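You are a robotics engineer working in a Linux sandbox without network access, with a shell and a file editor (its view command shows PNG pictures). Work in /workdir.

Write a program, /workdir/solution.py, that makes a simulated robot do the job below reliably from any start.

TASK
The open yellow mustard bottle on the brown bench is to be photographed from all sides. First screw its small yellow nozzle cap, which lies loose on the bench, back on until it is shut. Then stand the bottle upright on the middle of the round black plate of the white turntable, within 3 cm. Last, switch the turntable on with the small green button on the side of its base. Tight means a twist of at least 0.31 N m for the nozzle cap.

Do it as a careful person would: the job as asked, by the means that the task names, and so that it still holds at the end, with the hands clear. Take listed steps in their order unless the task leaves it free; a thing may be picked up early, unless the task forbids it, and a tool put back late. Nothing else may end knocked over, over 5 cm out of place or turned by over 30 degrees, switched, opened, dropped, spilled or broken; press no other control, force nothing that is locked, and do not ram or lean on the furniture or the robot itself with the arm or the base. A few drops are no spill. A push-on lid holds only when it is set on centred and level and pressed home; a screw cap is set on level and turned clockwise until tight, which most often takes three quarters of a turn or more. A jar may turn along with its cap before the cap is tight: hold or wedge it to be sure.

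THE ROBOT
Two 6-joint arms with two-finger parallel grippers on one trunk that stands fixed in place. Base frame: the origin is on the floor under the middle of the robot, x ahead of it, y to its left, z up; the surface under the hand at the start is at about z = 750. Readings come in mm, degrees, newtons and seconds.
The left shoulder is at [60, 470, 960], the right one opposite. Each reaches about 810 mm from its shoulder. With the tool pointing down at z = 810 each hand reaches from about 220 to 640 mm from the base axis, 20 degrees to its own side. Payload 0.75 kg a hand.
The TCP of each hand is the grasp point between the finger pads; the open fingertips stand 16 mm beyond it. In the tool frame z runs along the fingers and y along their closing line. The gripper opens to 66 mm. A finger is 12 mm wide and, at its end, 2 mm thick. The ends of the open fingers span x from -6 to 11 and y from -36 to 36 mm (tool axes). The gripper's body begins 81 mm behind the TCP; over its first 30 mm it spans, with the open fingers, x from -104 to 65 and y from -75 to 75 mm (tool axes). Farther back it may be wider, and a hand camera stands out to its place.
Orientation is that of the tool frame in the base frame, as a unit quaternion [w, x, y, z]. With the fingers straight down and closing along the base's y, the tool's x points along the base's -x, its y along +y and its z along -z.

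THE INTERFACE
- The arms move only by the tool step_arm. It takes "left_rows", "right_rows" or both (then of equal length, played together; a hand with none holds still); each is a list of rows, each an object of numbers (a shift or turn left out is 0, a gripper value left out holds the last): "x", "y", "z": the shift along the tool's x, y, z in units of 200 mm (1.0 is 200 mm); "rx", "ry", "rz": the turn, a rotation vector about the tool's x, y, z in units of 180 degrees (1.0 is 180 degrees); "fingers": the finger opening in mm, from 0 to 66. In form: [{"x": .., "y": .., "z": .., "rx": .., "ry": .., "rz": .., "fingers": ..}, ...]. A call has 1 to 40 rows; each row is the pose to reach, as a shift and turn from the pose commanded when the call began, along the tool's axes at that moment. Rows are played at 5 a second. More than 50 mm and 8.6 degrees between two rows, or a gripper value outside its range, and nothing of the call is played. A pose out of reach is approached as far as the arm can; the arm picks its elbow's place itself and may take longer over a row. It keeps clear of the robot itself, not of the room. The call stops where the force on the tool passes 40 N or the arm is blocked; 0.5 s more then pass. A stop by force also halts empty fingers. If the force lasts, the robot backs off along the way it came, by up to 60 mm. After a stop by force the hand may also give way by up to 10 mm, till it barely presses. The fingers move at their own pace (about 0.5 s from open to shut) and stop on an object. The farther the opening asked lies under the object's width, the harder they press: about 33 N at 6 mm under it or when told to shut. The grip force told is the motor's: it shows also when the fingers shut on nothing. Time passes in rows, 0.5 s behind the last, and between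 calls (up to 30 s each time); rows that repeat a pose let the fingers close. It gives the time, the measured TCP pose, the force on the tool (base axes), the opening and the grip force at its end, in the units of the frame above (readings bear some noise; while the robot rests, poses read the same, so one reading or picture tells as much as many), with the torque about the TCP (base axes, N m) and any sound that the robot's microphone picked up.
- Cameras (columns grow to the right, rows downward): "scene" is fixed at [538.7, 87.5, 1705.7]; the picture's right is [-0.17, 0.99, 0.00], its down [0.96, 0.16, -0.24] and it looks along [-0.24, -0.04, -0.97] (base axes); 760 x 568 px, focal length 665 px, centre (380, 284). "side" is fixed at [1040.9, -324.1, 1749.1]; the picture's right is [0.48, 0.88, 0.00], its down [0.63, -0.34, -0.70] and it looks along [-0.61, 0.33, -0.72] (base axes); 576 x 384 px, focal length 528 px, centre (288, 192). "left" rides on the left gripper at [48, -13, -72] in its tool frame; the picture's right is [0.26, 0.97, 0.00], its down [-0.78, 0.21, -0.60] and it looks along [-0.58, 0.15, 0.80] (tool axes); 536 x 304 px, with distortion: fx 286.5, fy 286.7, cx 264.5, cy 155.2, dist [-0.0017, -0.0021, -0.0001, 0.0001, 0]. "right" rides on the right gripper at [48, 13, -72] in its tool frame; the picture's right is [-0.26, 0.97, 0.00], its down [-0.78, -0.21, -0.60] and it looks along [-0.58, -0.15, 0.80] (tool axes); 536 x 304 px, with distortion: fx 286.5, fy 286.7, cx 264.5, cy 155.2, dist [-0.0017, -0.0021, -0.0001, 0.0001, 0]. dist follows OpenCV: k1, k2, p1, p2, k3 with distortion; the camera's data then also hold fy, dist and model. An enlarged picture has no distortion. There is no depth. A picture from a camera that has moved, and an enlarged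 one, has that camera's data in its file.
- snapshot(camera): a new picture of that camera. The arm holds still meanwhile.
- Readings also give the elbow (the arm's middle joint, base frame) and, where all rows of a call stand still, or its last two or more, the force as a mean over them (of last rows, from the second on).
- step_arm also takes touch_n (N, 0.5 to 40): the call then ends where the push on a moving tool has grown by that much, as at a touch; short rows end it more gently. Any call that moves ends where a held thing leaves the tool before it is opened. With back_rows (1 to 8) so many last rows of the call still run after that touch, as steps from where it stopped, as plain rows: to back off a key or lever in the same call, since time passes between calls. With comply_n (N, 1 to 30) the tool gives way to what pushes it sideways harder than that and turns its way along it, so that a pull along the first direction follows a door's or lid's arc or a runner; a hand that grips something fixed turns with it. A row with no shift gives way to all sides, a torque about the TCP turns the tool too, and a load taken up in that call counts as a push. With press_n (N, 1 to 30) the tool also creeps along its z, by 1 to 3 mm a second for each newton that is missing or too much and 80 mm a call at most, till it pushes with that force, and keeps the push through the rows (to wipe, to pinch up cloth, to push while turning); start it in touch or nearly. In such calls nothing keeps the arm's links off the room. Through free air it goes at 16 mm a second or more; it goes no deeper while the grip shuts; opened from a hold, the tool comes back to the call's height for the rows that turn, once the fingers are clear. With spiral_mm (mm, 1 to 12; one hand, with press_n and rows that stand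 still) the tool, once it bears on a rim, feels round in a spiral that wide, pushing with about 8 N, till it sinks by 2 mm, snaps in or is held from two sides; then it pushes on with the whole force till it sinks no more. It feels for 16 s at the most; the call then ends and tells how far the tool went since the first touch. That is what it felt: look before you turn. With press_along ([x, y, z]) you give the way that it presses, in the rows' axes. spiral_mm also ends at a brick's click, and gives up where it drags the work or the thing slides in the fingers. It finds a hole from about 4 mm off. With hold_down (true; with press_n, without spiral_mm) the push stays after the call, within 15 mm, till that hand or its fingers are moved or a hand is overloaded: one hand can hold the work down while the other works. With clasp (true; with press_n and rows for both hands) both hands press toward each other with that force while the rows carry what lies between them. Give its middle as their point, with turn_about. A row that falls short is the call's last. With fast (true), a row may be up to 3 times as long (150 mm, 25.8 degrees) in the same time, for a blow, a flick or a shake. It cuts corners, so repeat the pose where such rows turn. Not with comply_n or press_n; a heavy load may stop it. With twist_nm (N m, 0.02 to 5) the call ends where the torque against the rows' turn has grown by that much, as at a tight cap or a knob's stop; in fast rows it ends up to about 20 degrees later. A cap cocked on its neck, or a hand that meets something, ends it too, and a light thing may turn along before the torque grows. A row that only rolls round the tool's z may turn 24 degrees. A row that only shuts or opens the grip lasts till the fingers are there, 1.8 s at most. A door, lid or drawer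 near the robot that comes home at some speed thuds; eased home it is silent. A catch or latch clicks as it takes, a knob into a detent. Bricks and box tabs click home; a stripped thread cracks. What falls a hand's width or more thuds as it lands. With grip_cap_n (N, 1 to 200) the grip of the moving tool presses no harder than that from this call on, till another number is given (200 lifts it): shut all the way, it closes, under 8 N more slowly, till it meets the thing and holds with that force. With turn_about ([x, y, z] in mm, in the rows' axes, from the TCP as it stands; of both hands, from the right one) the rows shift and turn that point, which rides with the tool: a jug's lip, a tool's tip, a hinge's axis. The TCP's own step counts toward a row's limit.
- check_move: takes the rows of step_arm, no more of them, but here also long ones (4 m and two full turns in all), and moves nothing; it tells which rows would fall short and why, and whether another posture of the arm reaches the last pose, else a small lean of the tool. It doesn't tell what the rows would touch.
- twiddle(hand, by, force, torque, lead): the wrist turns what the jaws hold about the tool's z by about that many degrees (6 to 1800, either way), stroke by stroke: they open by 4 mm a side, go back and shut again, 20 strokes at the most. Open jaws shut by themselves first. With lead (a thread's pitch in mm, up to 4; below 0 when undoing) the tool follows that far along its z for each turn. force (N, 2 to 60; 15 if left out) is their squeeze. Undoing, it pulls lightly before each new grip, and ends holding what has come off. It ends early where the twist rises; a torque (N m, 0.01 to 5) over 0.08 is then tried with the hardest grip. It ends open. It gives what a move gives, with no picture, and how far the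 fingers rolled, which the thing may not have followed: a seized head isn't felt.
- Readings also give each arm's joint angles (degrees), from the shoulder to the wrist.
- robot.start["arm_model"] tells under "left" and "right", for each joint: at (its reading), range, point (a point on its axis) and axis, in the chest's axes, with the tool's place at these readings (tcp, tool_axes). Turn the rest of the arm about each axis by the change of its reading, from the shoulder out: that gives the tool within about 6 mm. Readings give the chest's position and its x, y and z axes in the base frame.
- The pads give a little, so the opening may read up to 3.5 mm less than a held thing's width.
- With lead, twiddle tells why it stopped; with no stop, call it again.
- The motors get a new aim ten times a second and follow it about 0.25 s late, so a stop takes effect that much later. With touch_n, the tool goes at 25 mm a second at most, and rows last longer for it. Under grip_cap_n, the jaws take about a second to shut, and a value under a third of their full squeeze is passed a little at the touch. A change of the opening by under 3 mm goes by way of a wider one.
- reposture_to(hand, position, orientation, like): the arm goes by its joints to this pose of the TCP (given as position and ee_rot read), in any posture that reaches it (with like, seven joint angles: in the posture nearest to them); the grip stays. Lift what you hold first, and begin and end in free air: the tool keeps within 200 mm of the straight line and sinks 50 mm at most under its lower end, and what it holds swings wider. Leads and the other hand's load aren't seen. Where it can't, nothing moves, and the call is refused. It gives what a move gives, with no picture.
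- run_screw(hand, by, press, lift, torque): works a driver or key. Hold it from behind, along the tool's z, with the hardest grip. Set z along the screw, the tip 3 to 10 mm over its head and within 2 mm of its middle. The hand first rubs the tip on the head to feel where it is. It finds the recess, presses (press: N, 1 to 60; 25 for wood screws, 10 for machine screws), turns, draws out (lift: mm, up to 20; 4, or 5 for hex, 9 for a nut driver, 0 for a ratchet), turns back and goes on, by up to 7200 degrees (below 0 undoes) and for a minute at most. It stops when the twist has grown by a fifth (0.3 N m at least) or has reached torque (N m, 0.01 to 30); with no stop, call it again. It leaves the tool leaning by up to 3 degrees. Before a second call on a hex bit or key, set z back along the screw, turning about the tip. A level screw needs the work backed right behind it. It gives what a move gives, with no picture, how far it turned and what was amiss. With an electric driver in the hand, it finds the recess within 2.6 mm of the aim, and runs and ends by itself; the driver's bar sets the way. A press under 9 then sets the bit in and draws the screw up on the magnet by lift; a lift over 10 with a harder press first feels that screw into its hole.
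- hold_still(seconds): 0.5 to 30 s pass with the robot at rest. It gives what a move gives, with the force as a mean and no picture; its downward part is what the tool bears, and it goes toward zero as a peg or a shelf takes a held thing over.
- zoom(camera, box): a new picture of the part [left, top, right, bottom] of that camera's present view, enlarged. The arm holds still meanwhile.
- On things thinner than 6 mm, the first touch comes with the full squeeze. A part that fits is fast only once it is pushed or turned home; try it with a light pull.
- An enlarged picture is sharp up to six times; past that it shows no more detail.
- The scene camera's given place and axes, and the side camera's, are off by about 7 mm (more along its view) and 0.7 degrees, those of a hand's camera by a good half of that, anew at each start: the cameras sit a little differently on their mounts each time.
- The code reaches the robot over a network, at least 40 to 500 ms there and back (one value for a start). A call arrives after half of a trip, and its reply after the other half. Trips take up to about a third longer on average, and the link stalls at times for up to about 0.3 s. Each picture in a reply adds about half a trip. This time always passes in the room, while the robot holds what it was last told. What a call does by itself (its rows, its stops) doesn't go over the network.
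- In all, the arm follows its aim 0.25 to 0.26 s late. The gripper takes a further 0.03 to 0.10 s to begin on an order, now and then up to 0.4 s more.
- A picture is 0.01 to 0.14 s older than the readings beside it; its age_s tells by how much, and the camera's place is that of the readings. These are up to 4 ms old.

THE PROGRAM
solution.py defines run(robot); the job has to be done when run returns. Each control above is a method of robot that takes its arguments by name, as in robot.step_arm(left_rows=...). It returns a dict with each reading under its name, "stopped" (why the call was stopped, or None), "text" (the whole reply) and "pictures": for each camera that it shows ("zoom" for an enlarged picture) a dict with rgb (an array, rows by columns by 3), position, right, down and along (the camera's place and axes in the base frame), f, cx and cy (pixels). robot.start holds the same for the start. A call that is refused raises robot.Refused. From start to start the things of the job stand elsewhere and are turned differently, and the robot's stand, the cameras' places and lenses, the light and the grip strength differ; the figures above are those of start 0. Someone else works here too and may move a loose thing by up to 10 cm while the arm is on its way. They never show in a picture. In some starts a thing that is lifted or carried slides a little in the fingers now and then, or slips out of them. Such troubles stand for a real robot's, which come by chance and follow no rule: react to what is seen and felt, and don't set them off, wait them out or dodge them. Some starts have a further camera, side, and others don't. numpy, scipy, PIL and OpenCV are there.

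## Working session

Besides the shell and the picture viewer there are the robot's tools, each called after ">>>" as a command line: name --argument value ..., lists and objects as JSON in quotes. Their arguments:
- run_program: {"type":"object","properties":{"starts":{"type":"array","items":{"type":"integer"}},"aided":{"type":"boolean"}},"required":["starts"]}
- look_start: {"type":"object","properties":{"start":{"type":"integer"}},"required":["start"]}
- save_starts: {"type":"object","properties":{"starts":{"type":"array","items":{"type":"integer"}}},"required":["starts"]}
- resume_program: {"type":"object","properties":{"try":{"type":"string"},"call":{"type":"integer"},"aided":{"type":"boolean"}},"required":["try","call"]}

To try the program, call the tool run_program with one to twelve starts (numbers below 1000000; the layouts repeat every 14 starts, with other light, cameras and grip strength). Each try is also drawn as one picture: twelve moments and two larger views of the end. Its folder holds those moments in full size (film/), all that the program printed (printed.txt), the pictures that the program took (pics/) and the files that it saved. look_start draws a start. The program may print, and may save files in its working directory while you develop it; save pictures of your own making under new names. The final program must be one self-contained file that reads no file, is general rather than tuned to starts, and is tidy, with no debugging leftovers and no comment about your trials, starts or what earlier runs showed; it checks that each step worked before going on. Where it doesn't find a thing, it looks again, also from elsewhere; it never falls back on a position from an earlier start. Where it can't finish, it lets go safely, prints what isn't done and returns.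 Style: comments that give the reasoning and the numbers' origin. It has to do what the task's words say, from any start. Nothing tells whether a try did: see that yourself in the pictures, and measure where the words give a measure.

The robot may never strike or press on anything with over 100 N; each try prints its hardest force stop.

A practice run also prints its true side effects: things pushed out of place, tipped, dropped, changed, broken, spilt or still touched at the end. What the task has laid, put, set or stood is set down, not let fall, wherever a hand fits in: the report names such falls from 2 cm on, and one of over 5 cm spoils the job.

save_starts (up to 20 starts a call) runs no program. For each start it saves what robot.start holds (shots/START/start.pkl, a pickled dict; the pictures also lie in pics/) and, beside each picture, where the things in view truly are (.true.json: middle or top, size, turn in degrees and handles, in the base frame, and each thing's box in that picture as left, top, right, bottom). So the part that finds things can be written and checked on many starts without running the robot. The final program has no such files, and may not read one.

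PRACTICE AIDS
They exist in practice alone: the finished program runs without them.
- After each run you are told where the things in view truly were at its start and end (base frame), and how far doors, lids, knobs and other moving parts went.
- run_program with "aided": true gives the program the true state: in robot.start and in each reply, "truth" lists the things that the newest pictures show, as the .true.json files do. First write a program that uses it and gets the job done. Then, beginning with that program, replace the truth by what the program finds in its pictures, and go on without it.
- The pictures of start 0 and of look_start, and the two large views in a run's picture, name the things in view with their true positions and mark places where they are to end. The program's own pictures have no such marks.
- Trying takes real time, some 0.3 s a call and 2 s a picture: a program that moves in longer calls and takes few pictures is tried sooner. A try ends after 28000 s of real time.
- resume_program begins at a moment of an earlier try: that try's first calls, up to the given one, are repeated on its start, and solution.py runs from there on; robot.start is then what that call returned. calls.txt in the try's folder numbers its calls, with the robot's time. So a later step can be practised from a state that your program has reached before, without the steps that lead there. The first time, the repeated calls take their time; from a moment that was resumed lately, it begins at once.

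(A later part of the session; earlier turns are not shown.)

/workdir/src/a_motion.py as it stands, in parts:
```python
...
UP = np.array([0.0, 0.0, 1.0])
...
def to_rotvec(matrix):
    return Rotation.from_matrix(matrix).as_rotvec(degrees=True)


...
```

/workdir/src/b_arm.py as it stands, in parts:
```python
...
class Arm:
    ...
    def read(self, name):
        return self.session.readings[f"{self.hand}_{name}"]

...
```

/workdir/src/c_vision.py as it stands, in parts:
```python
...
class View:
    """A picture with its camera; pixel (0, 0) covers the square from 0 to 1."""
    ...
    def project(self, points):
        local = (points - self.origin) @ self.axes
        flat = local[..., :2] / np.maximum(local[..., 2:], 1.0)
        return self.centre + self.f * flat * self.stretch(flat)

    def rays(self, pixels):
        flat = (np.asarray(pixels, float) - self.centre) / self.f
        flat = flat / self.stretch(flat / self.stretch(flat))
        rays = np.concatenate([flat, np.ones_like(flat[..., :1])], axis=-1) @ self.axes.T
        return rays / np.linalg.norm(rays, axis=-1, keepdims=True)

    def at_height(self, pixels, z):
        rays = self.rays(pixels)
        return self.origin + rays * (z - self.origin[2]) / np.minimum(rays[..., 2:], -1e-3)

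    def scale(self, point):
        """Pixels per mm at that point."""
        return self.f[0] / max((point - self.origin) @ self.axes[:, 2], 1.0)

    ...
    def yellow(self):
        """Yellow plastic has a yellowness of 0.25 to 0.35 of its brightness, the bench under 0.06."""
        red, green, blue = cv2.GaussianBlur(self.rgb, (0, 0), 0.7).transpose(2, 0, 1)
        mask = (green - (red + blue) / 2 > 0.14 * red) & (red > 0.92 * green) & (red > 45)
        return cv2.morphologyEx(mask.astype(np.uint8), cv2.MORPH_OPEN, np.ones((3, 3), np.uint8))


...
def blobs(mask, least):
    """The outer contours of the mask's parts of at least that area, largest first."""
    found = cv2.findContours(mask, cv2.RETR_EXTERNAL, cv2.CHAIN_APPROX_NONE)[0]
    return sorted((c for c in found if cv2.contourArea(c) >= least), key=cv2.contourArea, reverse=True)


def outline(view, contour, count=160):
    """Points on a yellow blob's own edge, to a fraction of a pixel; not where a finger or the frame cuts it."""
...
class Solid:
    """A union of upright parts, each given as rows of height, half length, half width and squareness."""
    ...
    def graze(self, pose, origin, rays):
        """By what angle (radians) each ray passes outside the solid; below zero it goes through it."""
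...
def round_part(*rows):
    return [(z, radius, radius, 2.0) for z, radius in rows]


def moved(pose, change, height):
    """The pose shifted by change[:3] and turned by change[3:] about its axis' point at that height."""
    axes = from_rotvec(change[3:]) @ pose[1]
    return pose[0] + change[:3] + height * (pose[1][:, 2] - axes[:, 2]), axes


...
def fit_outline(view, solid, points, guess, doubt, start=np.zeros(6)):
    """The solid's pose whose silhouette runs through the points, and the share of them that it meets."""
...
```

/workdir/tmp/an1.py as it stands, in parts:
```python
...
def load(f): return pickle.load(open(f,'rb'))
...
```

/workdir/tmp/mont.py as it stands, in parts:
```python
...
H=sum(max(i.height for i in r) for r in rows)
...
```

```bash
cd /workdir && cat src/c_vision.py src/dev.py tmp/e7.py tmp/mont.py
```

```text
# ---------------------------------------------------------------- pictures

class View:
    """A picture with its camera; pixel (0, 0) covers the square from 0 to 1."""

    def __init__(self, picture, shift=(0.0, 0.0, 0.0)):
        self.rgb = np.asarray(picture["rgb"], np.float32)
        self.size = np.array(self.rgb.shape[1::-1])
        self.axes = np.stack([picture["right"], picture["down"], picture["along"]], axis=1).astype(float)
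        self.origin = np.asarray(picture["position"], float) + shift
        self.f = np.array([picture["f"], picture.get("fy", picture["f"])], float)
        self.centre = np.array([picture["cx"], picture["cy"]], float)
        self.k1, self.k2 = picture["dist"][:2] if picture.get("dist") is not None else (0.0, 0.0)

    def stretch(self, flat):
        r2 = np.minimum((flat**2).sum(-1, keepdims=True), 2.0)
        return 1 + self.k1 * r2 + self.k2 * r2**2

    def project(self, points):
        local = (points - self.origin) @ self.axes
        flat = local[..., :2] / np.maximum(local[..., 2:], 1.0)
        return self.centre + self.f * flat * self.stretch(flat)

    def rays(self, pixels):
        flat = (np.asarray(pixels, float) - self.centre) / self.f
        flat = flat / self.stretch(flat / self.stretch(flat))
        rays = np.concatenate([flat, np.ones_like(flat[..., :1])], axis=-1) @ self.axes.T
        return rays / np.linalg.norm(rays, axis=-1, keepdims=True)

    def at_height(self, pixels, z):
        rays = self.rays(pixels)
        return self.origin + rays * (z - self.origin[2]) / np.minimum(rays[..., 2:], -1e-3)

    def scale(self, point):
        """Pixels per mm at that point."""
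        return self.f[0] / max((point - self.origin) @ self.axes[:, 2], 1.0)

    def shows(self, points, margin=0.0):
        pixels = self.project(points)
        return ((pixels > margin) & (pixels < self.size - margin)).all(-1)

    def yellowness(self):
        """Green above the mean of red and blue: near zero on brown, white, grey and black, however bright."""
        return self.rgb @ np.array([-0.5, 1.0, -0.5], np.float32)

    def yellow(self):
        """Yellow plastic has a yellowness of 0.25 to 0.35 of its brightness, the bench under 0.06."""
        red, green, blue = cv2.GaussianBlur(self.rgb, (0, 0), 0.7).transpose(2, 0, 1)
        mask = (green - (red + blue) / 2 > 0.14 * red) & (red > 0.92 * green) & (red > 45)
        return cv2.morphologyEx(mask.astype(np.uint8), cv2.MORPH_OPEN, np.ones((3, 3), np.uint8))


def sample(image, pixels):
    """The image's values at these places, which must have two or three axes."""
    places = np.asarray(pixels, np.float32).reshape(len(pixels), -1, 2) - 0.5
    values = cv2.remap(image, places, None, cv2.INTER_LINEAR, borderMode=cv2.BORDER_REPLICATE)
    return values.reshape(np.shape(pixels)[:-1] + image.shape[2:])


def blobs(mask, least):
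    """The outer contours of the mask's parts of at least that area, largest first."""
    found = cv2.findContours(mask, cv2.RETR_EXTERNAL, cv2.CHAIN_APPROX_NONE)[0]
    return sorted((c for c in found if cv2.contourArea(c) >= least), key=cv2.contourArea, reverse=True)


def outline(view, contour, count=160):
    """Points on a yellow blob's own edge, to a fraction of a pixel; not where a finger or the frame cuts it."""
    ring = contour[:, 0].astype(float) + 0.5
    tangent = np.roll(ring, -3, axis=0) - np.roll(ring, 3, axis=0)
    outward = tangent[:, ::-1] * [-1, 1] / np.maximum(np.linalg.norm(tangent, axis=1, keepdims=True), 1e-6)
    pick = np.unique(np.linspace(0, len(ring) - 1, count).astype(int))
    ring, outward = ring[pick], outward[pick]
    steps = np.linspace(-3.5, 4.5, 33)
    across = ring[:, None] + steps[:, None] * outward[:, None]
    profile = sample(view.yellowness(), across)
    inside, outside = profile[:, :6].mean(1), profile[:, -6:].mean(1)
    share = np.clip((profile - outside[:, None]) / np.maximum(inside - outside, 1.0)[:, None], 0, 1)
    points = ring + (steps[0] + (share.sum(1) - 0.5) * (steps[1] - steps[0]))[:, None] * outward
    light = sample(view.rgb, across[:, [0, -4]]).max(-1)
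    free = light[:, 1] > 0.3 * light[:, 0]  # the black fingers are mostly under a third as bright as the plastic
    return points[free & (inside - outside > 10) & ((ring > 4) & (ring < view.size - 4)).all(1)]


# ---------------------------------------------------------------- shapes

class Solid:
    """A union of upright parts, each given as rows of height, half length, half width and squareness."""

    def __init__(self, *parts):
        self.parts = [np.array(part, float).T for part in parts]
        self.height = max(part[0, -1] for part in self.parts)
        self.radius = np.hypot(self.height / 2, max(part[1].max() for part in self.parts))

    def distance(self, points):
        """Roughly the distance outside the surface; zero exactly on it."""
        x, y, z = abs(points[..., 0]) + 1e-6, abs(points[..., 1]) + 1e-6, points[..., 2]
        radius, nearest = np.hypot(x, y), np.inf
        for heights, *columns in self.parts:
            length, width, power = (np.interp(z, heights, column) for column in columns)
            side = radius * (1 - ((x / length) ** power + (y / width) ** power) ** (-1 / power))
            nearest = np.minimum(nearest, np.maximum(side, np.maximum(heights[0] - z, z - heights[-1])))
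        return nearest

    def graze(self, pose, origin, rays):
        """By what angle (radians) each ray passes outside the solid; below zero it goes through it."""
        start, rays = (origin - pose[0]) @ pose[1], rays @ pose[1]
        depth, span = rays @ (UP * self.height / 2 - start), self.radius
        for count in (33, 9, 7):
            depths = depth[:, None] + np.linspace(-span, span, count)
            distance = self.distance(start + depths[..., None] * rays[:, None])
            depth, span = depths[np.arange(len(rays)), distance.argmin(1)], 2 * span / (count - 1)
        return distance.min(1) / np.maximum(depth, 40.0)


def round_part(*rows):
    return [(z, radius, radius, 2.0) for z, radius in rows]


def moved(pose, change, height):
    """The pose shifted by change[:3] and turned by change[3:] about its axis' point at that height."""
    axes = from_rotvec(change[3:]) @ pose[1]
    return pose[0] + change[:3] + height * (pose[1][:, 2] - axes[:, 2]), axes


def robust_fit(misses, start, doubt, scales, inner=1.0):
    """Gauss-Newton on misses (px) with a Cauchy loss of falling scale, held to zero by a prior of spread `doubt`.

    Misses below zero are judged on `inner` times that scale.
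    """
    x, prior = np.array(start, float), 1 / np.asarray(doubt, float) ** 2
    for scale in scales:
        miss = misses(x)
        slope = np.stack([(misses(x + step) - miss) / 0.1 for step in 0.1 * np.eye(len(x))], axis=1)
        # Neighbouring edge points err together, so each counts as a tenth of a measurement.
        weight = 0.1 / (scale**2 + (miss / np.where(miss < 0, inner, 1.0)) ** 2)
        x -= np.linalg.solve(slope.T @ (slope * weight[:, None]) + np.diag(prior), slope.T @ (weight * miss) + prior * x)
    return x


def fit_outline(view, solid, points, guess, doubt, start=np.zeros(6)):
    """The solid's pose whose silhouette runs through the points, and the share of them that it meets."""
    rays = view.rays(points)

    def misses(change):
        return view.f[0] * solid.graze(moved(guess, change, solid.height / 2), view.origin, rays)

    # Labels, glare and fingers only ever bite into the outline, so points inside it are trusted less.
    per_mm = view.scale(guess[0] + guess[1][:, 2] * solid.height / 2)
    scales = np.maximum(per_mm * np.array([12, 9, 6, 4, 3, 2, 1.5, 1, 0.7, 0.5, 0.4, 0.4, 0.4]), 0.6)
    change = robust_fit(misses, start, doubt, scales, inner=0.6)
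    return moved(guess, change, solid.height / 2), np.mean(abs(misses(change)) < 2.5 * scales[-1])


# ---- dev helpers
import pickle
from PIL import Image
np.set_printoptions(suppress=True, linewidth=200, precision=1)
def dproj(c,P):
    d=np.array(P,float)-c['position']; z=d@c['along']
    return np.stack([c['cx']+c['f']*(d@c['right'])/z, c['cy']+c['f']*(d@c['down'])/z],-1)
def dkeep(s,o,cam,name):
    p=o['pictures'][cam]; Image.fromarray(p['rgb']).save(name+'.png')
    pickle.dump({'pic':p,'read':{k:v for k,v in s.readings.items() if k!='pictures'},'truth':o.get('truth')},open(name+'.pkl','wb')); return p
def dsnap(s,cam,name): return dkeep(s,s.call('snapshot',camera=cam),cam,name)
def dzoom(s,cam,c,P,w,name,asp=1.0):
    u,v=dproj(c,P); H,W=c['rgb'].shape[:2]
    return dkeep(s,s.call('zoom',camera=cam,box=[int(x) for x in (max(0,u-w),max(0,v-w*asp),min(W,u+w),min(H,v+w*asp))]),'zoom',name)
def dtruth(s,cam='scene',name='t',show=('nozzle cap','mustard bottle')):
    o=s.call('snapshot',camera=cam); dkeep(s,o,cam,name); T={}
    for t in o.get('truth') or []: T.setdefault(t['name'],t)
    print('   T',name,' | '.join(f"{n[:3]} {T[n]['centre']} y{T[n]['yaw']} t{T[n]['tilt']}" for n in show if n in T)); return T
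def dsay(a,tag='',p=None,R=None):
    o=a.session.readings; ex=[l for l in o['text'].split('\n') if not l.startswith(('left','right','chest','time'))]
    e='' if p is None else f"err {a.pose[0]-p} {to_rotvec(a.pose[1]@R.T)}"
    print(tag,a.hand[0],a.pose[0],e,'q',np.round(a.joints),'lag',a.lag,'F',a.read('contact_force'),'Tz',a.read('wrist_torque')[2],'op',a.read('opening'),o['stopped'] or '',ex or '')
def run(robot):
    s=Session(robot); L,R=Arm(s,'left'),Arm(s,'right')
    T={t['name']:t for t in robot.start['truth']}
    bot=np.array(T['mustard bottle']['centre']); A=np.array
    def mv(a,p,ax,tag='mv'): p=A(p,float); a.move(p,ax); dsay(a,tag,p,ax)
    def rp(a,p,ax): p=A(p,float); a.repose(p,ax); dsay(a,'rp',p,ax)
    rp(L,[260,400,1100],tool_axes(-20,90)); D=tool_axes(20,90)
    rp(R,[260,-400,1080],D)
    sc=dsnap(s,'scene','scene'); dzoom(s,'scene',sc,bot,70,'b_scene'); sd=dsnap(s,'side','side'); dzoom(s,'side',sd,bot,50,'b_side')
    k=0
    for a,hds in ((R,((0,42),(25,55),(50,20),(90,45))),(L,((-95,45),(-58,15)))):
        for hd,pt in hds:
            ax=tool_axes(hd,pt); p=np.r_[bot[:2],840 if pt<30 else 860]-level(hd)*110
            rp(a,p+[0,0,150],ax)
            mv(a,p,ax); dsnap(s,a.hand,f'b_{k:02d}'); k+=1
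            mv(a,p+[0,0,150],ax)
        if a is R:
            ax=tool_axes(45,90); p=np.r_[bot[:2],1000]-level(45)*45
            rp(a,p,ax); mv(a,p-[0,0,40],ax); c=dsnap(s,a.hand,f'b_{k:02d}'); dzoom(s,a.hand,c,bot+[0,0,80],70,'neck',.7); k+=1
            rp(R,[260,-400,1080],D)
import sys
from PIL import Image
out=sys.argv[1]; cols=int(sys.argv[2]); w=int(sys.argv[3]); fs=sys.argv[4:]
ims=[Image.open(f).convert('RGB') for f in fs]
ims=[i.resize((w,int(i.height*w/i.width)),Image.LANCZOS) for i in ims]
rows=[ims[i:i+cols] for i in range(0,len(ims),cols)]
H=sum(max(i.height for i in r) for r in rows)
W=Image.new('RGB',(w*cols,H)); y=0
for r in rows:
    for j,i in enumerate(r): W.paste(i,(j*w,y))
    y+=max(i.height for i in r)
W.save(out)
```

View /workdir/start0/pics/000_scene.png

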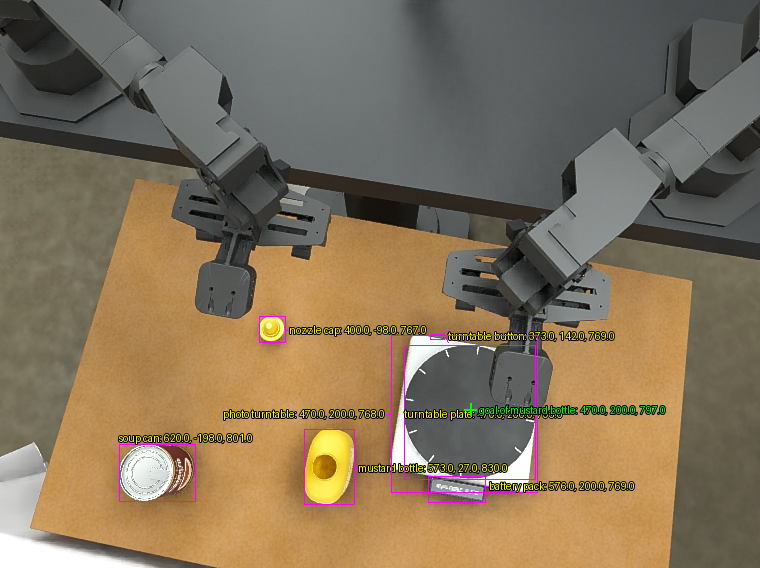

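```bash
cd /workdir && ls runs/012_start35 runs/012_start35/* && python3 tmp/mont.py tmp/v.png 3 536 runs/012_start35/b_0[0-6].png runs/012_start35/neck.png runs/012_start35/b_scene.png && cat tmp/shape1.py tmp/an1.py
```

```text
runs/012_start35/b_00.pkl
runs/012_start35/b_00.png
runs/012_start35/b_01.pkl
runs/012_start35/b_01.png
runs/012_start35/b_02.pkl
runs/012_start35/b_02.png
runs/012_start35/b_03.pkl
runs/012_start35/b_03.png
runs/012_start35/b_04.pkl
runs/012_start35/b_04.png
runs/012_start35/b_05.pkl
runs/012_start35/b_05.png
runs/012_start35/b_06.pkl
runs/012_start35/b_06.png
runs/012_start35/b_scene.pkl
runs/012_start35/b_scene.png
runs/012_start35/b_side.pkl
runs/012_start35/b_side.png
runs/012_start35/calls.txt
runs/012_start35/film.png
runs/012_start35/neck.pkl
runs/012_start35/neck.png
runs/012_start35/printed.txt
runs/012_start35/scene.pkl
runs/012_start35/scene.png
runs/012_start35/side.pkl
runs/012_start35/side.png
runs/012_start35/solution.py

runs/012_start35:
b_00.pkl
b_00.png
b_01.pkl
b_01.png
b_02.pkl
b_02.png
b_03.pkl
b_03.png
b_04.pkl
b_04.png
b_05.pkl
b_05.png
b_06.pkl
b_06.png
b_scene.pkl
b_scene.png
b_side.pkl
b_side.png
calls.txt
film
film.png
neck.pkl
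neck.png
pics
printed.txt
scene.pkl
scene.png
side.pkl
side.png
solution.py

runs/012_start35/film:
00_0s.png
01_3s.png
02_9s.png
03_9s.png
04_14s.png
05_21s.png
06_27s.png
07_33s.png
08_39s.png
09_39s.png
10_44s.png
11_48s.png

runs/012_start35/pics:
000_left.json
000_left.png
000_right.json
000_right.png
000_scene.json
000_scene.png
000_side.json
000_side.png
003_scene.json
003_scene.png
004_zoom.json
004_zoom.png
005_side.json
005_side.png
006_zoom.json
006_zoom.png
010_right.json
010_right.png
015_right.json
015_right.png
020_right.json
020_right.png
025_right.json
025_right.png
030_right.json
030_right.png
031_zoom.json
031_zoom.png
036_left.json
036_left.png
041_left.json
041_left.png
import sys,glob,pickle,time
exec(open('src/a_motion.py').read()+open('src/c_vision.py').read())
np.set_printoptions(suppress=True, linewidth=200, precision=2)
views=[]
for r in ('011_start21','012_start7','012_start35'):
    for f in sorted(glob.glob(f'runs/{r}/b_*.pkl'))+[f'runs/{r}/neck.pkl']:
        v=View(pickle.load(open(f,'rb'))['pic']); bl=blobs(v.yellow(),500); pts=outline(v,bl[0],300); views.append((f,v,pts,v.rays(pts)))
Z=np.array([0,3,8,16,28,42,56,70,84,98,110,120,128,135,141,146,149.])
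NZ=[0,40,80,120,135,149]; n=len(Z)
def solid(s):
    return Solid(np.c_[Z,s[:n],s[n:2*n],np.interp(Z,NZ,s[2*n:2*n+6])],round_part((100,s[-1]),(160,s[-1])))
G=(np.array([391,-55,750.]),np.eye(3))
s,_=pickle.load(open('tmp/shape1.pkl','rb')); s[:2*n]*=1.03; X=np.zeros((len(views),6))
def res(s,x,k): return solid(s).graze(moved(G,x,80),views[k][1].origin,views[k][3])*views[k][1].f[0]/views[k][1].scale(G[0]+UP*80)
def doubt(k): return np.r_[np.ones(3)*20,np.ones(3)*(0.7 if 'sc' in views[k][0] or 'side' in views[k][0] else 3)]
for k in range(len(views)):
    P,q=fit_outline(views[k][1],solid(s),views[k][2],G,doubt(k)); X[k]=np.r_[P[0]+80*P[1][:,2]-G[0]-80*UP,to_rotvec(P[1])]
for it in range(14):
    ns=len(s); H=np.zeros((ns+6*len(views),)*2); g=np.zeros(len(H)); allr=[]
    for k in range(len(views)):
        r=res(s,X[k],k); allr.append(r); sc=(1 if it<5 else .4); w=1/(sc**2+r**2)*.3
        J=np.stack([(res(s+d,X[k],k)-r)/.05 for d in np.eye(ns)*.05]+[(res(s,X[k]+d,k)-r)/.05 for d in np.eye(6)*.05],1)
        idx=np.r_[:ns,ns+6*k:ns+6*k+6]; H[np.ix_(idx,idx)]+=J.T@(J*w[:,None]); g[idx]+=J.T@(r*w)
        W=1/doubt(k)**2; H[idx[ns:],idx[ns:]]+=W; g[idx[ns:]]+=W*X[k]
    H[np.arange(ns),np.arange(ns)]+=np.r_[np.ones(2*n)*.3,np.ones(6)*10,.3]
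    d=-np.linalg.solve(H,g); s=s+d[:ns]; X+=d[ns:].reshape(-1,6)
print(np.median(abs(np.concatenate(allr))))
print(np.c_[Z,s[:n],s[n:2*n],np.interp(Z,NZ,s[2*n:2*n+6])],s[-1])
for k in range(len(views)): print(views[k][0][5:],len(allr[k]),X[k].round(1),np.percentile(abs(allr[k]),[50,75]))
pickle.dump((s,X),open('tmp/shape2.pkl','wb'))
import sys; sys.path.insert(0,'tmp')
from lib0 import *
from scipy.optimize import least_squares
def load(f): return pickle.load(open(f,'rb'))
def Rc(c): return np.stack([c['right'],c['down'],c['along']],1)
def onplane(c,uv,z):
    d=np.c_[(uv[:,0]-c['cx'])/c['f'],(uv[:,1]-c['cy'])/c['f'],np.ones(len(uv))]@Rc(c).T
    return c['position']+d*((z-c['position'][2])/d[:,2])[:,None]
def ticks(rgb):
    g=cv2.cvtColor(rgb,cv2.COLOR_RGB2GRAY).astype(np.float32)
    k=cv2.getStructuringElement(cv2.MORPH_ELLIPSE,(9,9))
    op=cv2.morphologyEx(g,cv2.MORPH_OPEN,k); th=g-op
    m=((th>45)&(op<110)).astype(np.uint8)
    n,l,st,ce=cv2.connectedComponentsWithStats(m)
    out=[]
    for i in range(1,n):
        if st[i,4]<4: continue
        mm=cv2.dilate((l==i).astype(np.uint8),np.ones((3,3)))>0
        ys,xs=np.nonzero(mm); w=th[mm]
        out.append([(xs*w).sum()/w.sum()+.5,(ys*w).sum()/w.sum()+.5])
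    return np.array(out)
if __name__=='__main__':
    c=load('runs/003_start0/a_scene_tt.pkl')['pic']
    P=onplane(c,ticks(c['rgb']),797); 
    d=P[:,:2]-[470,200]; r=np.hypot(*d.T); P=P[abs(r-85)<15]; m=P.mean(0); d=P-m; print(m,np.round(np.hypot(d[:,0],d[:,1]),1),np.round(np.degrees(np.arctan2(d[:,1],d[:,0])),1))
    print(onplane(c,np.array([[905-760,1140-866],[1371-760,1180-866],[1135-760,923-866],[1135-760,1396-866]],float),797)-m)
    RT=np.hypot(d[:,0],d[:,1]).mean()
    a=np.radians(np.arange(12)*30); T=np.c_[470+RT*np.cos(a),200+RT*np.sin(a),797+0*a]
    for k in range(11):
        D=load(f'runs/003_start0/L{k:02d}.pkl'); c=D['pic']; uv=ticks(c['rgb'])
        def cam(x):
            R=Rot.from_rotvec(x[3:],degrees=True).as_matrix()
            return dict(c,position=c['position']+x[:3],right=R@c['right'],down=R@c['down'],along=R@c['along'])
        best=None
        for r0 in [(i,j) for i in(-4,-2,0,2,4) for j in(-4,-2,0,2,4)]:
            x=np.r_[0,0,0,r0,0.]
            for gate in (15,8,3,2):
                pr=proj(cam(x),T); dd=np.linalg.norm(pr[:,None]-uv[None],axis=2); j=dd.argmin(1); ok=dd.min(1)<gate
                if ok.sum()<4: break
                s=least_squares(lambda x:np.r_[(proj(cam(x),T[ok])-uv[j[ok]]).ravel(),x*0.003],x,loss='soft_l1',f_scale=.5); x=s.x
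            else:
                if best is None or (ok.sum(),-s.cost)>best[0]: best=((ok.sum(),-s.cost),x)
        x=best[1]; cc=cam(x); Rt=q2R(D['read']['left_ee_rot']); p=np.array(D['read']['left_position'])
        dR=Rot.from_rotvec(x[3:],degrees=True).as_matrix()
        tcp=cc['position']+dR@(p-c['position'])
        print(k,best[0][0],round(best[0][1],2),'dcam',np.round(x[:3],1),'drot',np.round(x[3:],1),'dtcp',np.round(tcp-p,1),D['read']['left_joint angles'])
```

View /workdir/tmp/v.png

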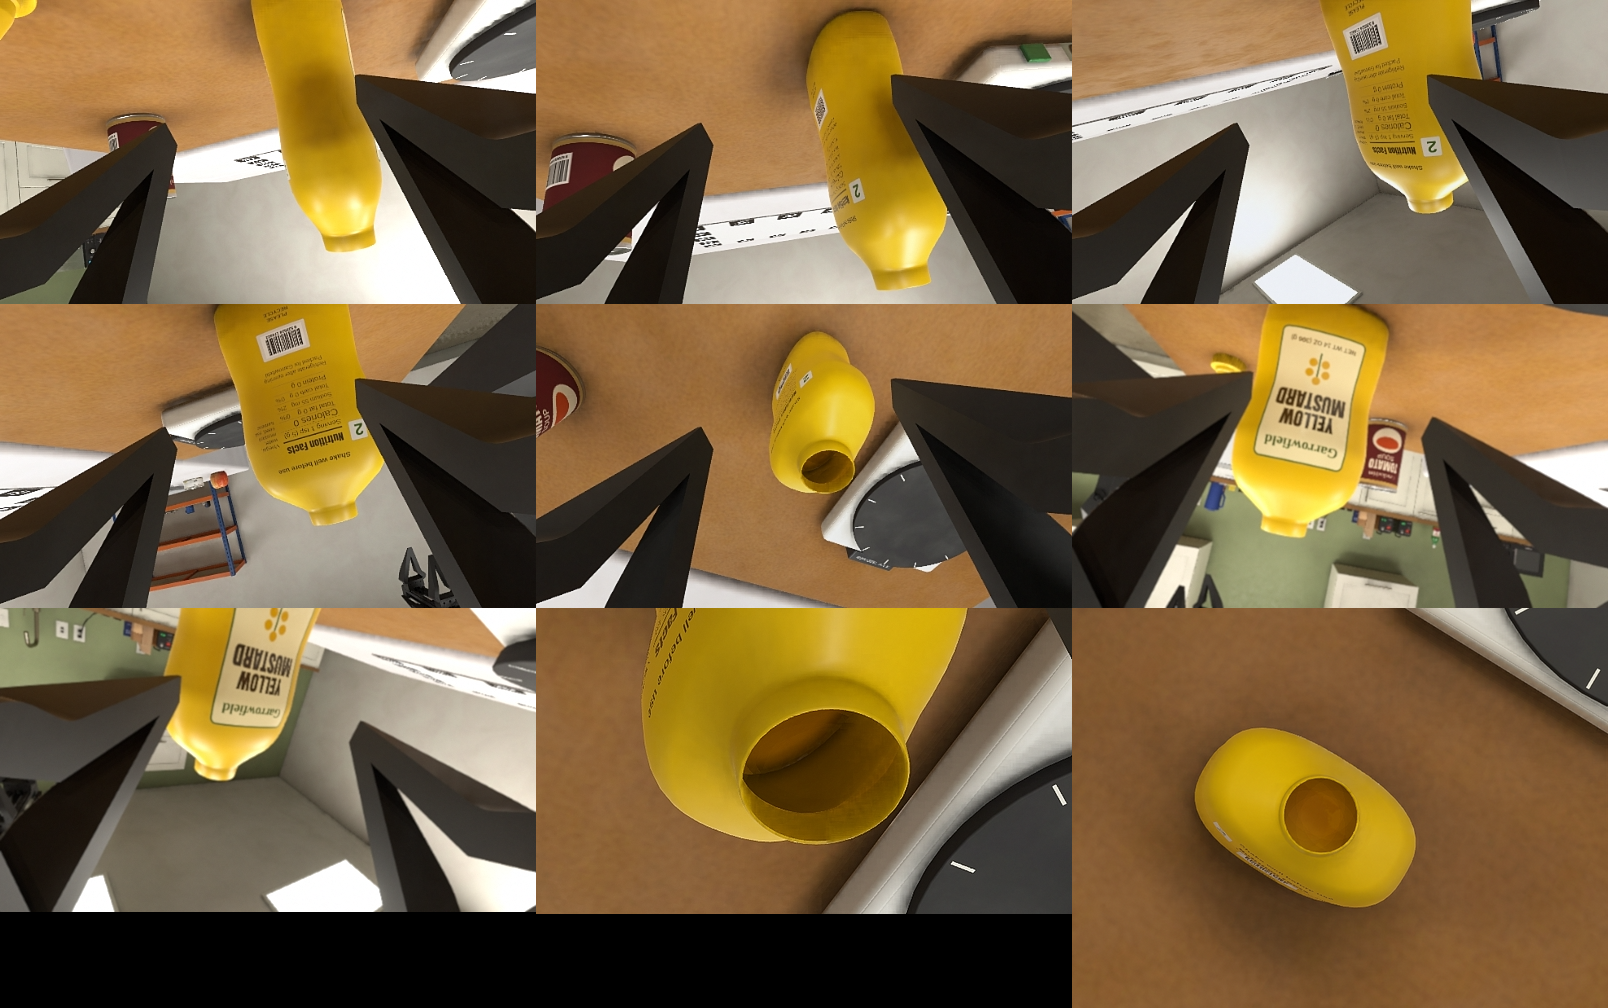

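```bash
cd /workdir && python3 tmp/mont.py tmp/v.png 4 400 $(for i in $(seq 0 15); do echo shots/$i/pics/*scene.png; done) && ls runs/003_start0 runs/005_start7 runs/006_start6 runs/006_start7 | tr '\n' ' ' && python3 tmp/mont.py tmp/v2.png 3 536 runs/003_start0/cap0z.png runs/003_start0/cap1z.png runs/006_start6/cap*z.png runs/006_start6/hov*.png runs/006_start7/cap*z.png; cat shots/0/pics/000_scene.true.json | head -c 2500
```

```text
runs/003_start0: L00.pkl L00.png L01.pkl L01.png L02.pkl L02.png L03.pkl L03.png L04.pkl L04.png L05.pkl L05.png L06.pkl L06.png L07.pkl L07.png L08.pkl L08.png L09.pkl L09.png L10.pkl L10.png a_scene.pkl a_scene.png a_scene_bottle.pkl a_scene_bottle.png a_scene_cap.pkl a_scene_cap.png a_scene_neck.pkl a_scene_neck.png a_scene_tt.pkl a_scene_tt.png a_side.pkl a_side.png a_side_bottle.pkl a_side_bottle.png a_side_cap.pkl a_side_cap.png a_side_neck.pkl a_side_neck.png a_side_tt.pkl a_side_tt.png bot0.pkl bot0.png bot0z.pkl bot0z.png btn.pkl btn.png btnz.pkl btnz.png calls.txt cap0.pkl cap0.png cap0z.pkl cap0z.png cap1.pkl cap1.png cap1z.pkl cap1z.png film.png printed.txt solution.py  runs/005_start7: calls.txt cap0.pkl cap0.png cap0z.pkl cap0z.png cap1.pkl cap1.png cap1z.pkl cap1z.png cap2.pkl cap2.png cap2z.pkl cap2z.png cap3.pkl cap3.png cap4.pkl cap4.png film.png hov0.pkl hov0.png hov1.pkl hov1.png printed.txt solution.py  runs/006_start6: calls.txt cap2.pkl cap2.png cap2z.pkl cap2z.png cap3.pkl cap3.png cap4.pkl cap4.png film.png hov0.pkl hov0.png hov1.pkl hov1.png printed.txt solution.py  runs/006_start7: calls.txt cap2.pkl cap2.png cap2z.pkl cap2z.png cap3.pkl cap3.png cap4.pkl cap4.png film.png hov0.pkl hov0.png hov1.pkl hov1.png printed.txt solution.py {"time_s": 0.0, "things": [{"name": "mustard bottle", "centre": [573.0, 27.0, 830.0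], "size": [91.0, 55.0, 160.0], "yaw": 180.0, "tilt": 0, "foot_top_z": [750.0, 910.0], "box": [304, 429, 354, 504]}, {"name": "photo turntable", "top": [470.0, 200.0, 797.0], "size": [130.0, 130.0], "yaw": 0.0}, {"name": "turntable button", "centre": [373.0, 142.0, 769.0], "handles": [[371.0, 142.0, 769.0]], "moves": "slides", "axis": [1.0, 0.0, 0.0], "now": -0.0, "shut_open": [0.0, 2.0], "box": [430, 334, 444, 339]}, {"name": "nozzle cap", "centre": [400.0, -98.0, 767.0], "size": [37.0, 37.0, 34.0], "yaw": 180.0, "tilt": 0, "foot_top_z": [750.0, 784.0], "box": [259, 316, 285, 342]}, {"name": "turntable plate", "centre": [470.0, 200.0, 793.0], "moves": "turns", "axis": [0.0, 0.0, 1.0], "pivot": [470.0, 200.0, 750.0], "now": -0.0, "shut_open": [0.0, 90.0], "box": [404, 345, 535, 479]}, {"name": "photo turntable", "centre": [470.0, 200.0, 768.0], "size": [190.0, 190.0, 36.0], "yaw": -90.0, "tilt": 0, "foot_top_z": [750.0, 786.0], "box": [391, 335, 537, 492]}, {"name": "battery pack", "centre": [576.0, 200.0, 769.0], "size": [75.0, 21.0, 24.0], "yaw": -90.0, "tilt": 0, "foot_top_z": [757.0, 781.0], "box": [428, 476, 485, 502]}, {"name": "soup can", "centre": [620.0, -198.0, 801.0], "size": [67.0, 67.0, 102.0], "yaw": 180.0, "tilt": 0, "foot_top_z": [750.0, 852.0], "box": [119, 444, 195, 501]}]}
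```

View /workdir/tmp/v.png

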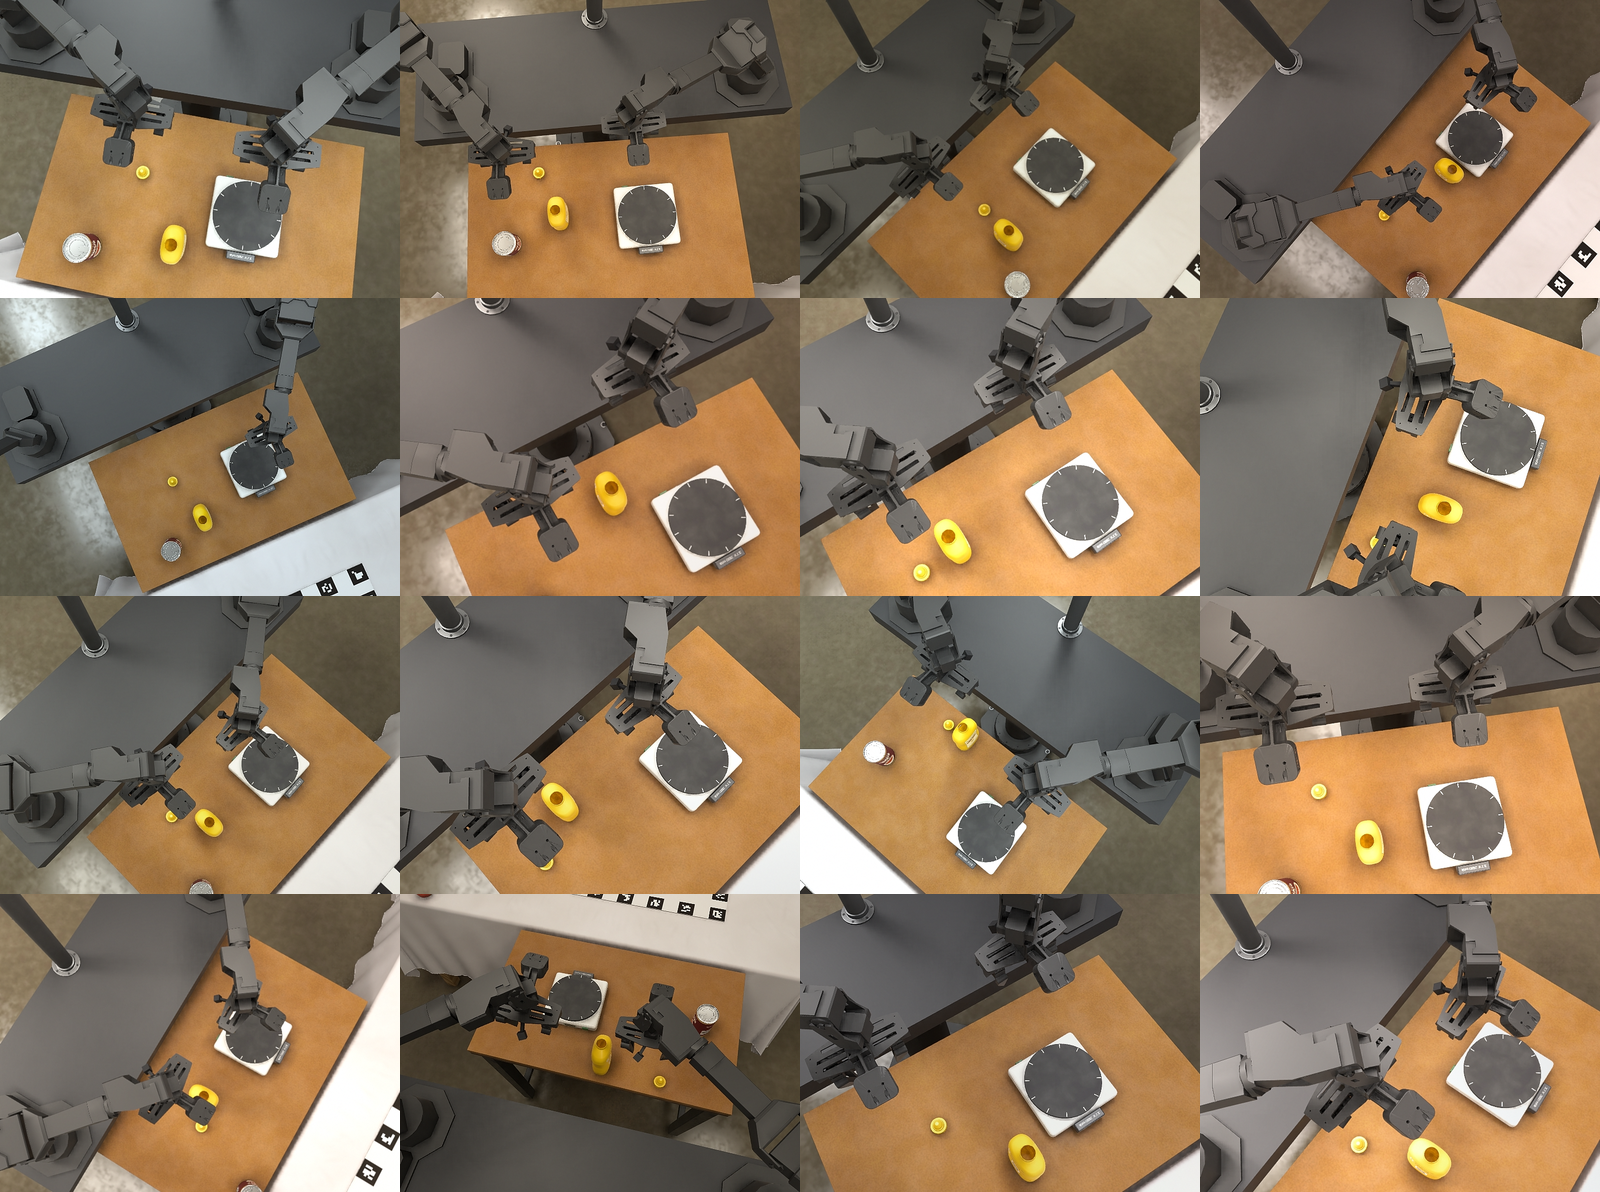

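View /workdir/tmp/v2.png

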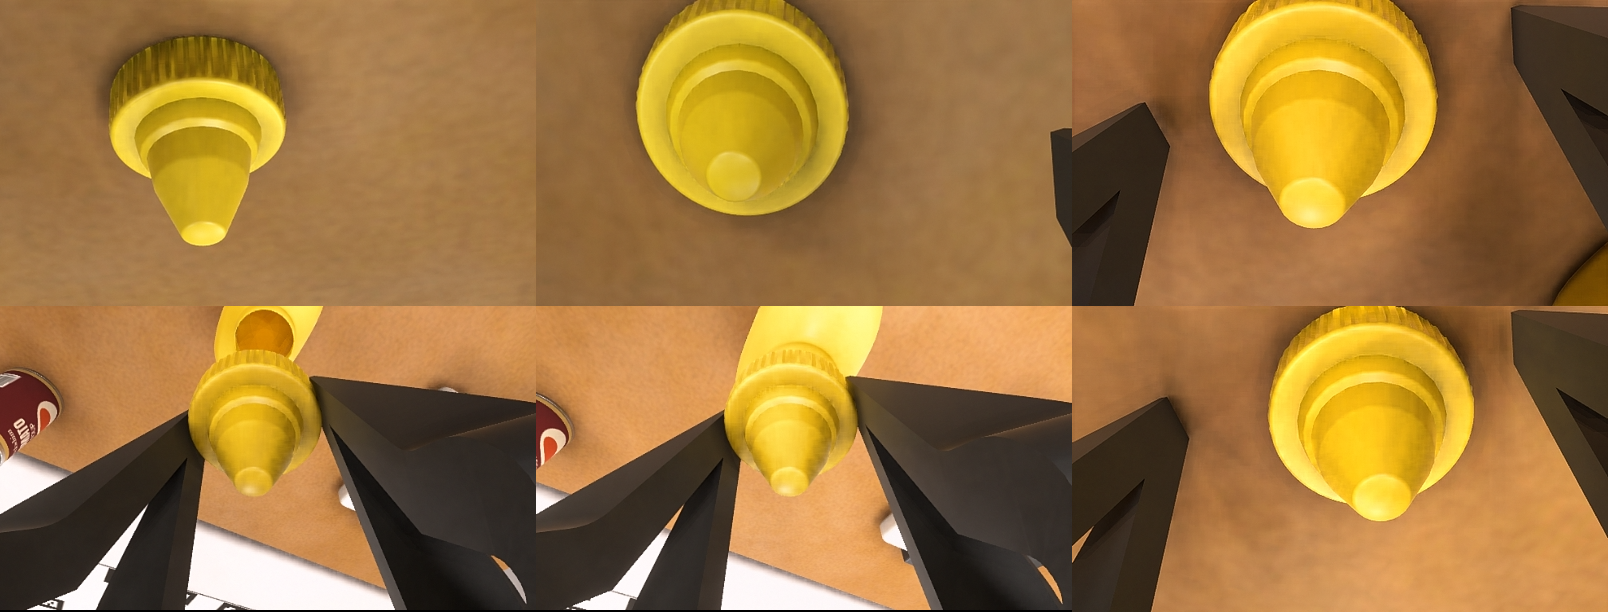

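```bash
cd /workdir && cat > tmp/shape3.py <<'EOF'
import sys,glob,pickle,time
exec(open('src/a_motion.py').read()+open('src/c_vision.py').read())
np.set_printoptions(suppress=True, linewidth=200, precision=2)
import json
def truecap(s): return [t for t in json.load(open(f'shots/{s}/pics/000_scene.true.json'))['things'] if t['name']=='nozzle cap']
views=[]
for f in sorted(glob.glob('runs/003_start0/cap*.pkl')+glob.glob('runs/003_start0/a_s*_cap.pkl')+glob.glob('runs/005_start7/cap[012]*.pkl')+glob.glob('runs/006_start*/cap2*.pkl')):
    v=View(pickle.load(open(f,'rb'))['pic']); bl=blobs(v.yellow(),300)
    best=None
    for b in bl:
        c=b[:,0].mean(0); p=v.at_height(c,765.); a=cv2.contourArea(b)/v.scale(p)**2
        if 700<a<2500 and best is None: best=(b,p)
    if best is None: print('none',f); continue
    pts=outline(v,best[0],300); views.append((f,v,pts,v.rays(pts),(np.r_[best[1][:2],750.],np.eye(3))))
# params: skirt bottom r, skirt top z (start of rounding), rounding r, rounding z, cone radii at 20,24,28,32,33.3,34
def solid(s):
    return Solid(round_part((0,s[0]),(s[1],18.5),(s[3],s[2])),round_part((10,12.2),(17,12.2)),round_part((10,s[4]),(20,s[4]),(23,s[5]),(26,s[6]),(29,s[7]),(33,s[8]),(34,s[9])))
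s=np.array([18.5,12,17.8,13,10,9.5,8,6.5,4.3,3.5]); X=np.zeros((len(views),6))
def res(s,x,k): G=views[k][4]; return solid(s).graze(moved(G,x,17),views[k][1].origin,views[k][3])*views[k][1].f[0]/views[k][1].scale(moved(G,x,17)[0]+UP*17)
def doubt(k): return np.r_[10,10,10,np.ones(3)*(0.7 if 'a_s' in views[k][0] else 2 if 'start0' in views[k][0] else 4)]
for k in range(len(views)):
    G=views[k][4]; P,q=fit_outline(views[k][1],solid(s),views[k][2],G,doubt(k)); X[k]=np.r_[P[0]+17*P[1][:,2]-G[0]-17*UP,to_rotvec(P[1])]
for it in range(20):
    ns=len(s); H=np.zeros((ns+6*len(views),)*2); g=np.zeros(len(H)); allr=[]
    for k in range(len(views)):
        r=res(s,X[k],k); allr.append(r); sc=(.5 if it<5 else .2); w=1/(sc**2+r**2)*.3
        J=np.stack([(res(s+d,X[k],k)-r)/.05 for d in np.eye(ns)*.05]+[(res(s,X[k]+d,k)-r)/.05 for d in np.eye(6)*.05],1)
        idx=np.r_[:ns,ns+6*k:ns+6*k+6]; H[np.ix_(idx,idx)]+=J.T@(J*w[:,None]); g[idx]+=J.T@(r*w)
        W=1/doubt(k)**2; H[idx[ns:],idx[ns:]]+=W; g[idx[ns:]]+=W*X[k]
    H[np.arange(ns),np.arange(ns)]+=5
    d=-np.linalg.solve(H,g); s=s+d[:ns]; X+=d[ns:].reshape(-1,6)
print(np.median(abs(np.concatenate(allr))),s)
ims=[]
from PIL import Image
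for k in range(len(views)):
    P=moved(views[k][4],X[k],17); print(views[k][0][5:],len(allr[k]),P[0].round(1),X[k][3:].round(1),np.percentile(abs(allr[k]),[50,75]))
    v=views[k][1]; im=v.rgb.astype(np.uint8).copy()
    a=np.radians(np.arange(0,360,6))
    for z,r in ((0,s[0]),(s[3],s[2]),(s[3],12.2),(17,12.2),(34,s[9])):
        for u in v.project(P[0]+np.c_[r*np.cos(a),r*np.sin(a),0*a+z]@P[1].T): cv2.circle(im,tuple(np.int32(u-.5+.5)),0,(0,0,255))
    for u in views[k][2]: cv2.circle(im,tuple(np.int32(u)),0,(255,0,0))
    Image.fromarray(im).save(f'tmp/o{k:02d}.png')
EOF
rm -f tmp/o*.png; python3 tmp/shape3.py; python3 tmp/mont.py tmp/v.png 3 536 tmp/o0[0135].png tmp/o09.png tmp/o13.png
```

```text
0.04409177082279386 [18.29 10.85 18.32 11.81 10.    9.32  7.93  6.39  4.49  3.8 ]
003_start0/a_scene_cap.pkl 240 [399.5 -96.2 739. ] [-0.1  0.3 -0. ] [0.03 0.08]
003_start0/a_side_cap.pkl 293 [402.5 -89.5 752.8] [-0.1 -0.4 -0. ] [0.03 0.06]
003_start0/cap0.pkl 199 [ 393.9 -112.2  751.8] [-0.3  2.9 -0.1] [0.06 0.12]
003_start0/cap0z.pkl 300 [ 393.5 -112.2  751.9] [-0.1  3.4 -0. ] [0.05 0.08]
003_start0/cap1.pkl 225 [ 390.6 -107.2  756.8] [-0.9  0.5  0. ] [0.06 0.1 ]
003_start0/cap1z.pkl 255 [ 390.5 -107.   756.6] [-0.1  2.  -0. ] [0.03 0.07]
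005_start7/cap0.pkl 209 [ 288.3 -177.6  747.5] [2.7 1.5 0.2] [0.16 0.4 ]
005_start7/cap0z.pkl 291 [ 287.9 -178.   749.1] [ 0.1 -5.3 -0.2] [0.06 0.25]
005_start7/cap1.pkl 268 [ 284.3 -177.4  750.3] [ 0.2 -1.9 -0.3] [0.07 0.12]
005_start7/cap1z.pkl 292 [ 284.5 -177.5  749.5] [-1.1 -2.6 -0.1] [0.04 0.08]
005_start7/cap2.pkl 300 [ 282.8 -177.   749.5] [-0.4 -2.1 -0. ] [0.04 0.08]
005_start7/cap2z.pkl 250 [ 282.8 -177.1  749.3] [-0.8 -2.5  0.4] [0.04 0.07]
006_start6/cap2.pkl 284 [ 393.5 -251.1  756.3] [1.2 2.1 0.1] [0.04 0.08]
006_start6/cap2z.pkl 219 [ 393.4 -251.2  756.3] [ 1.   2.3 -0.1] [0.05 0.09]
006_start7/cap2.pkl 300 [ 281.8 -176.8  749.4] [-0.5 -2.1 -0.1] [0.04 0.07]
006_start7/cap2z.pkl 261 [ 281.8 -176.8  749.5] [-0.6 -2.4  0.1] [0.04 0.06]
```

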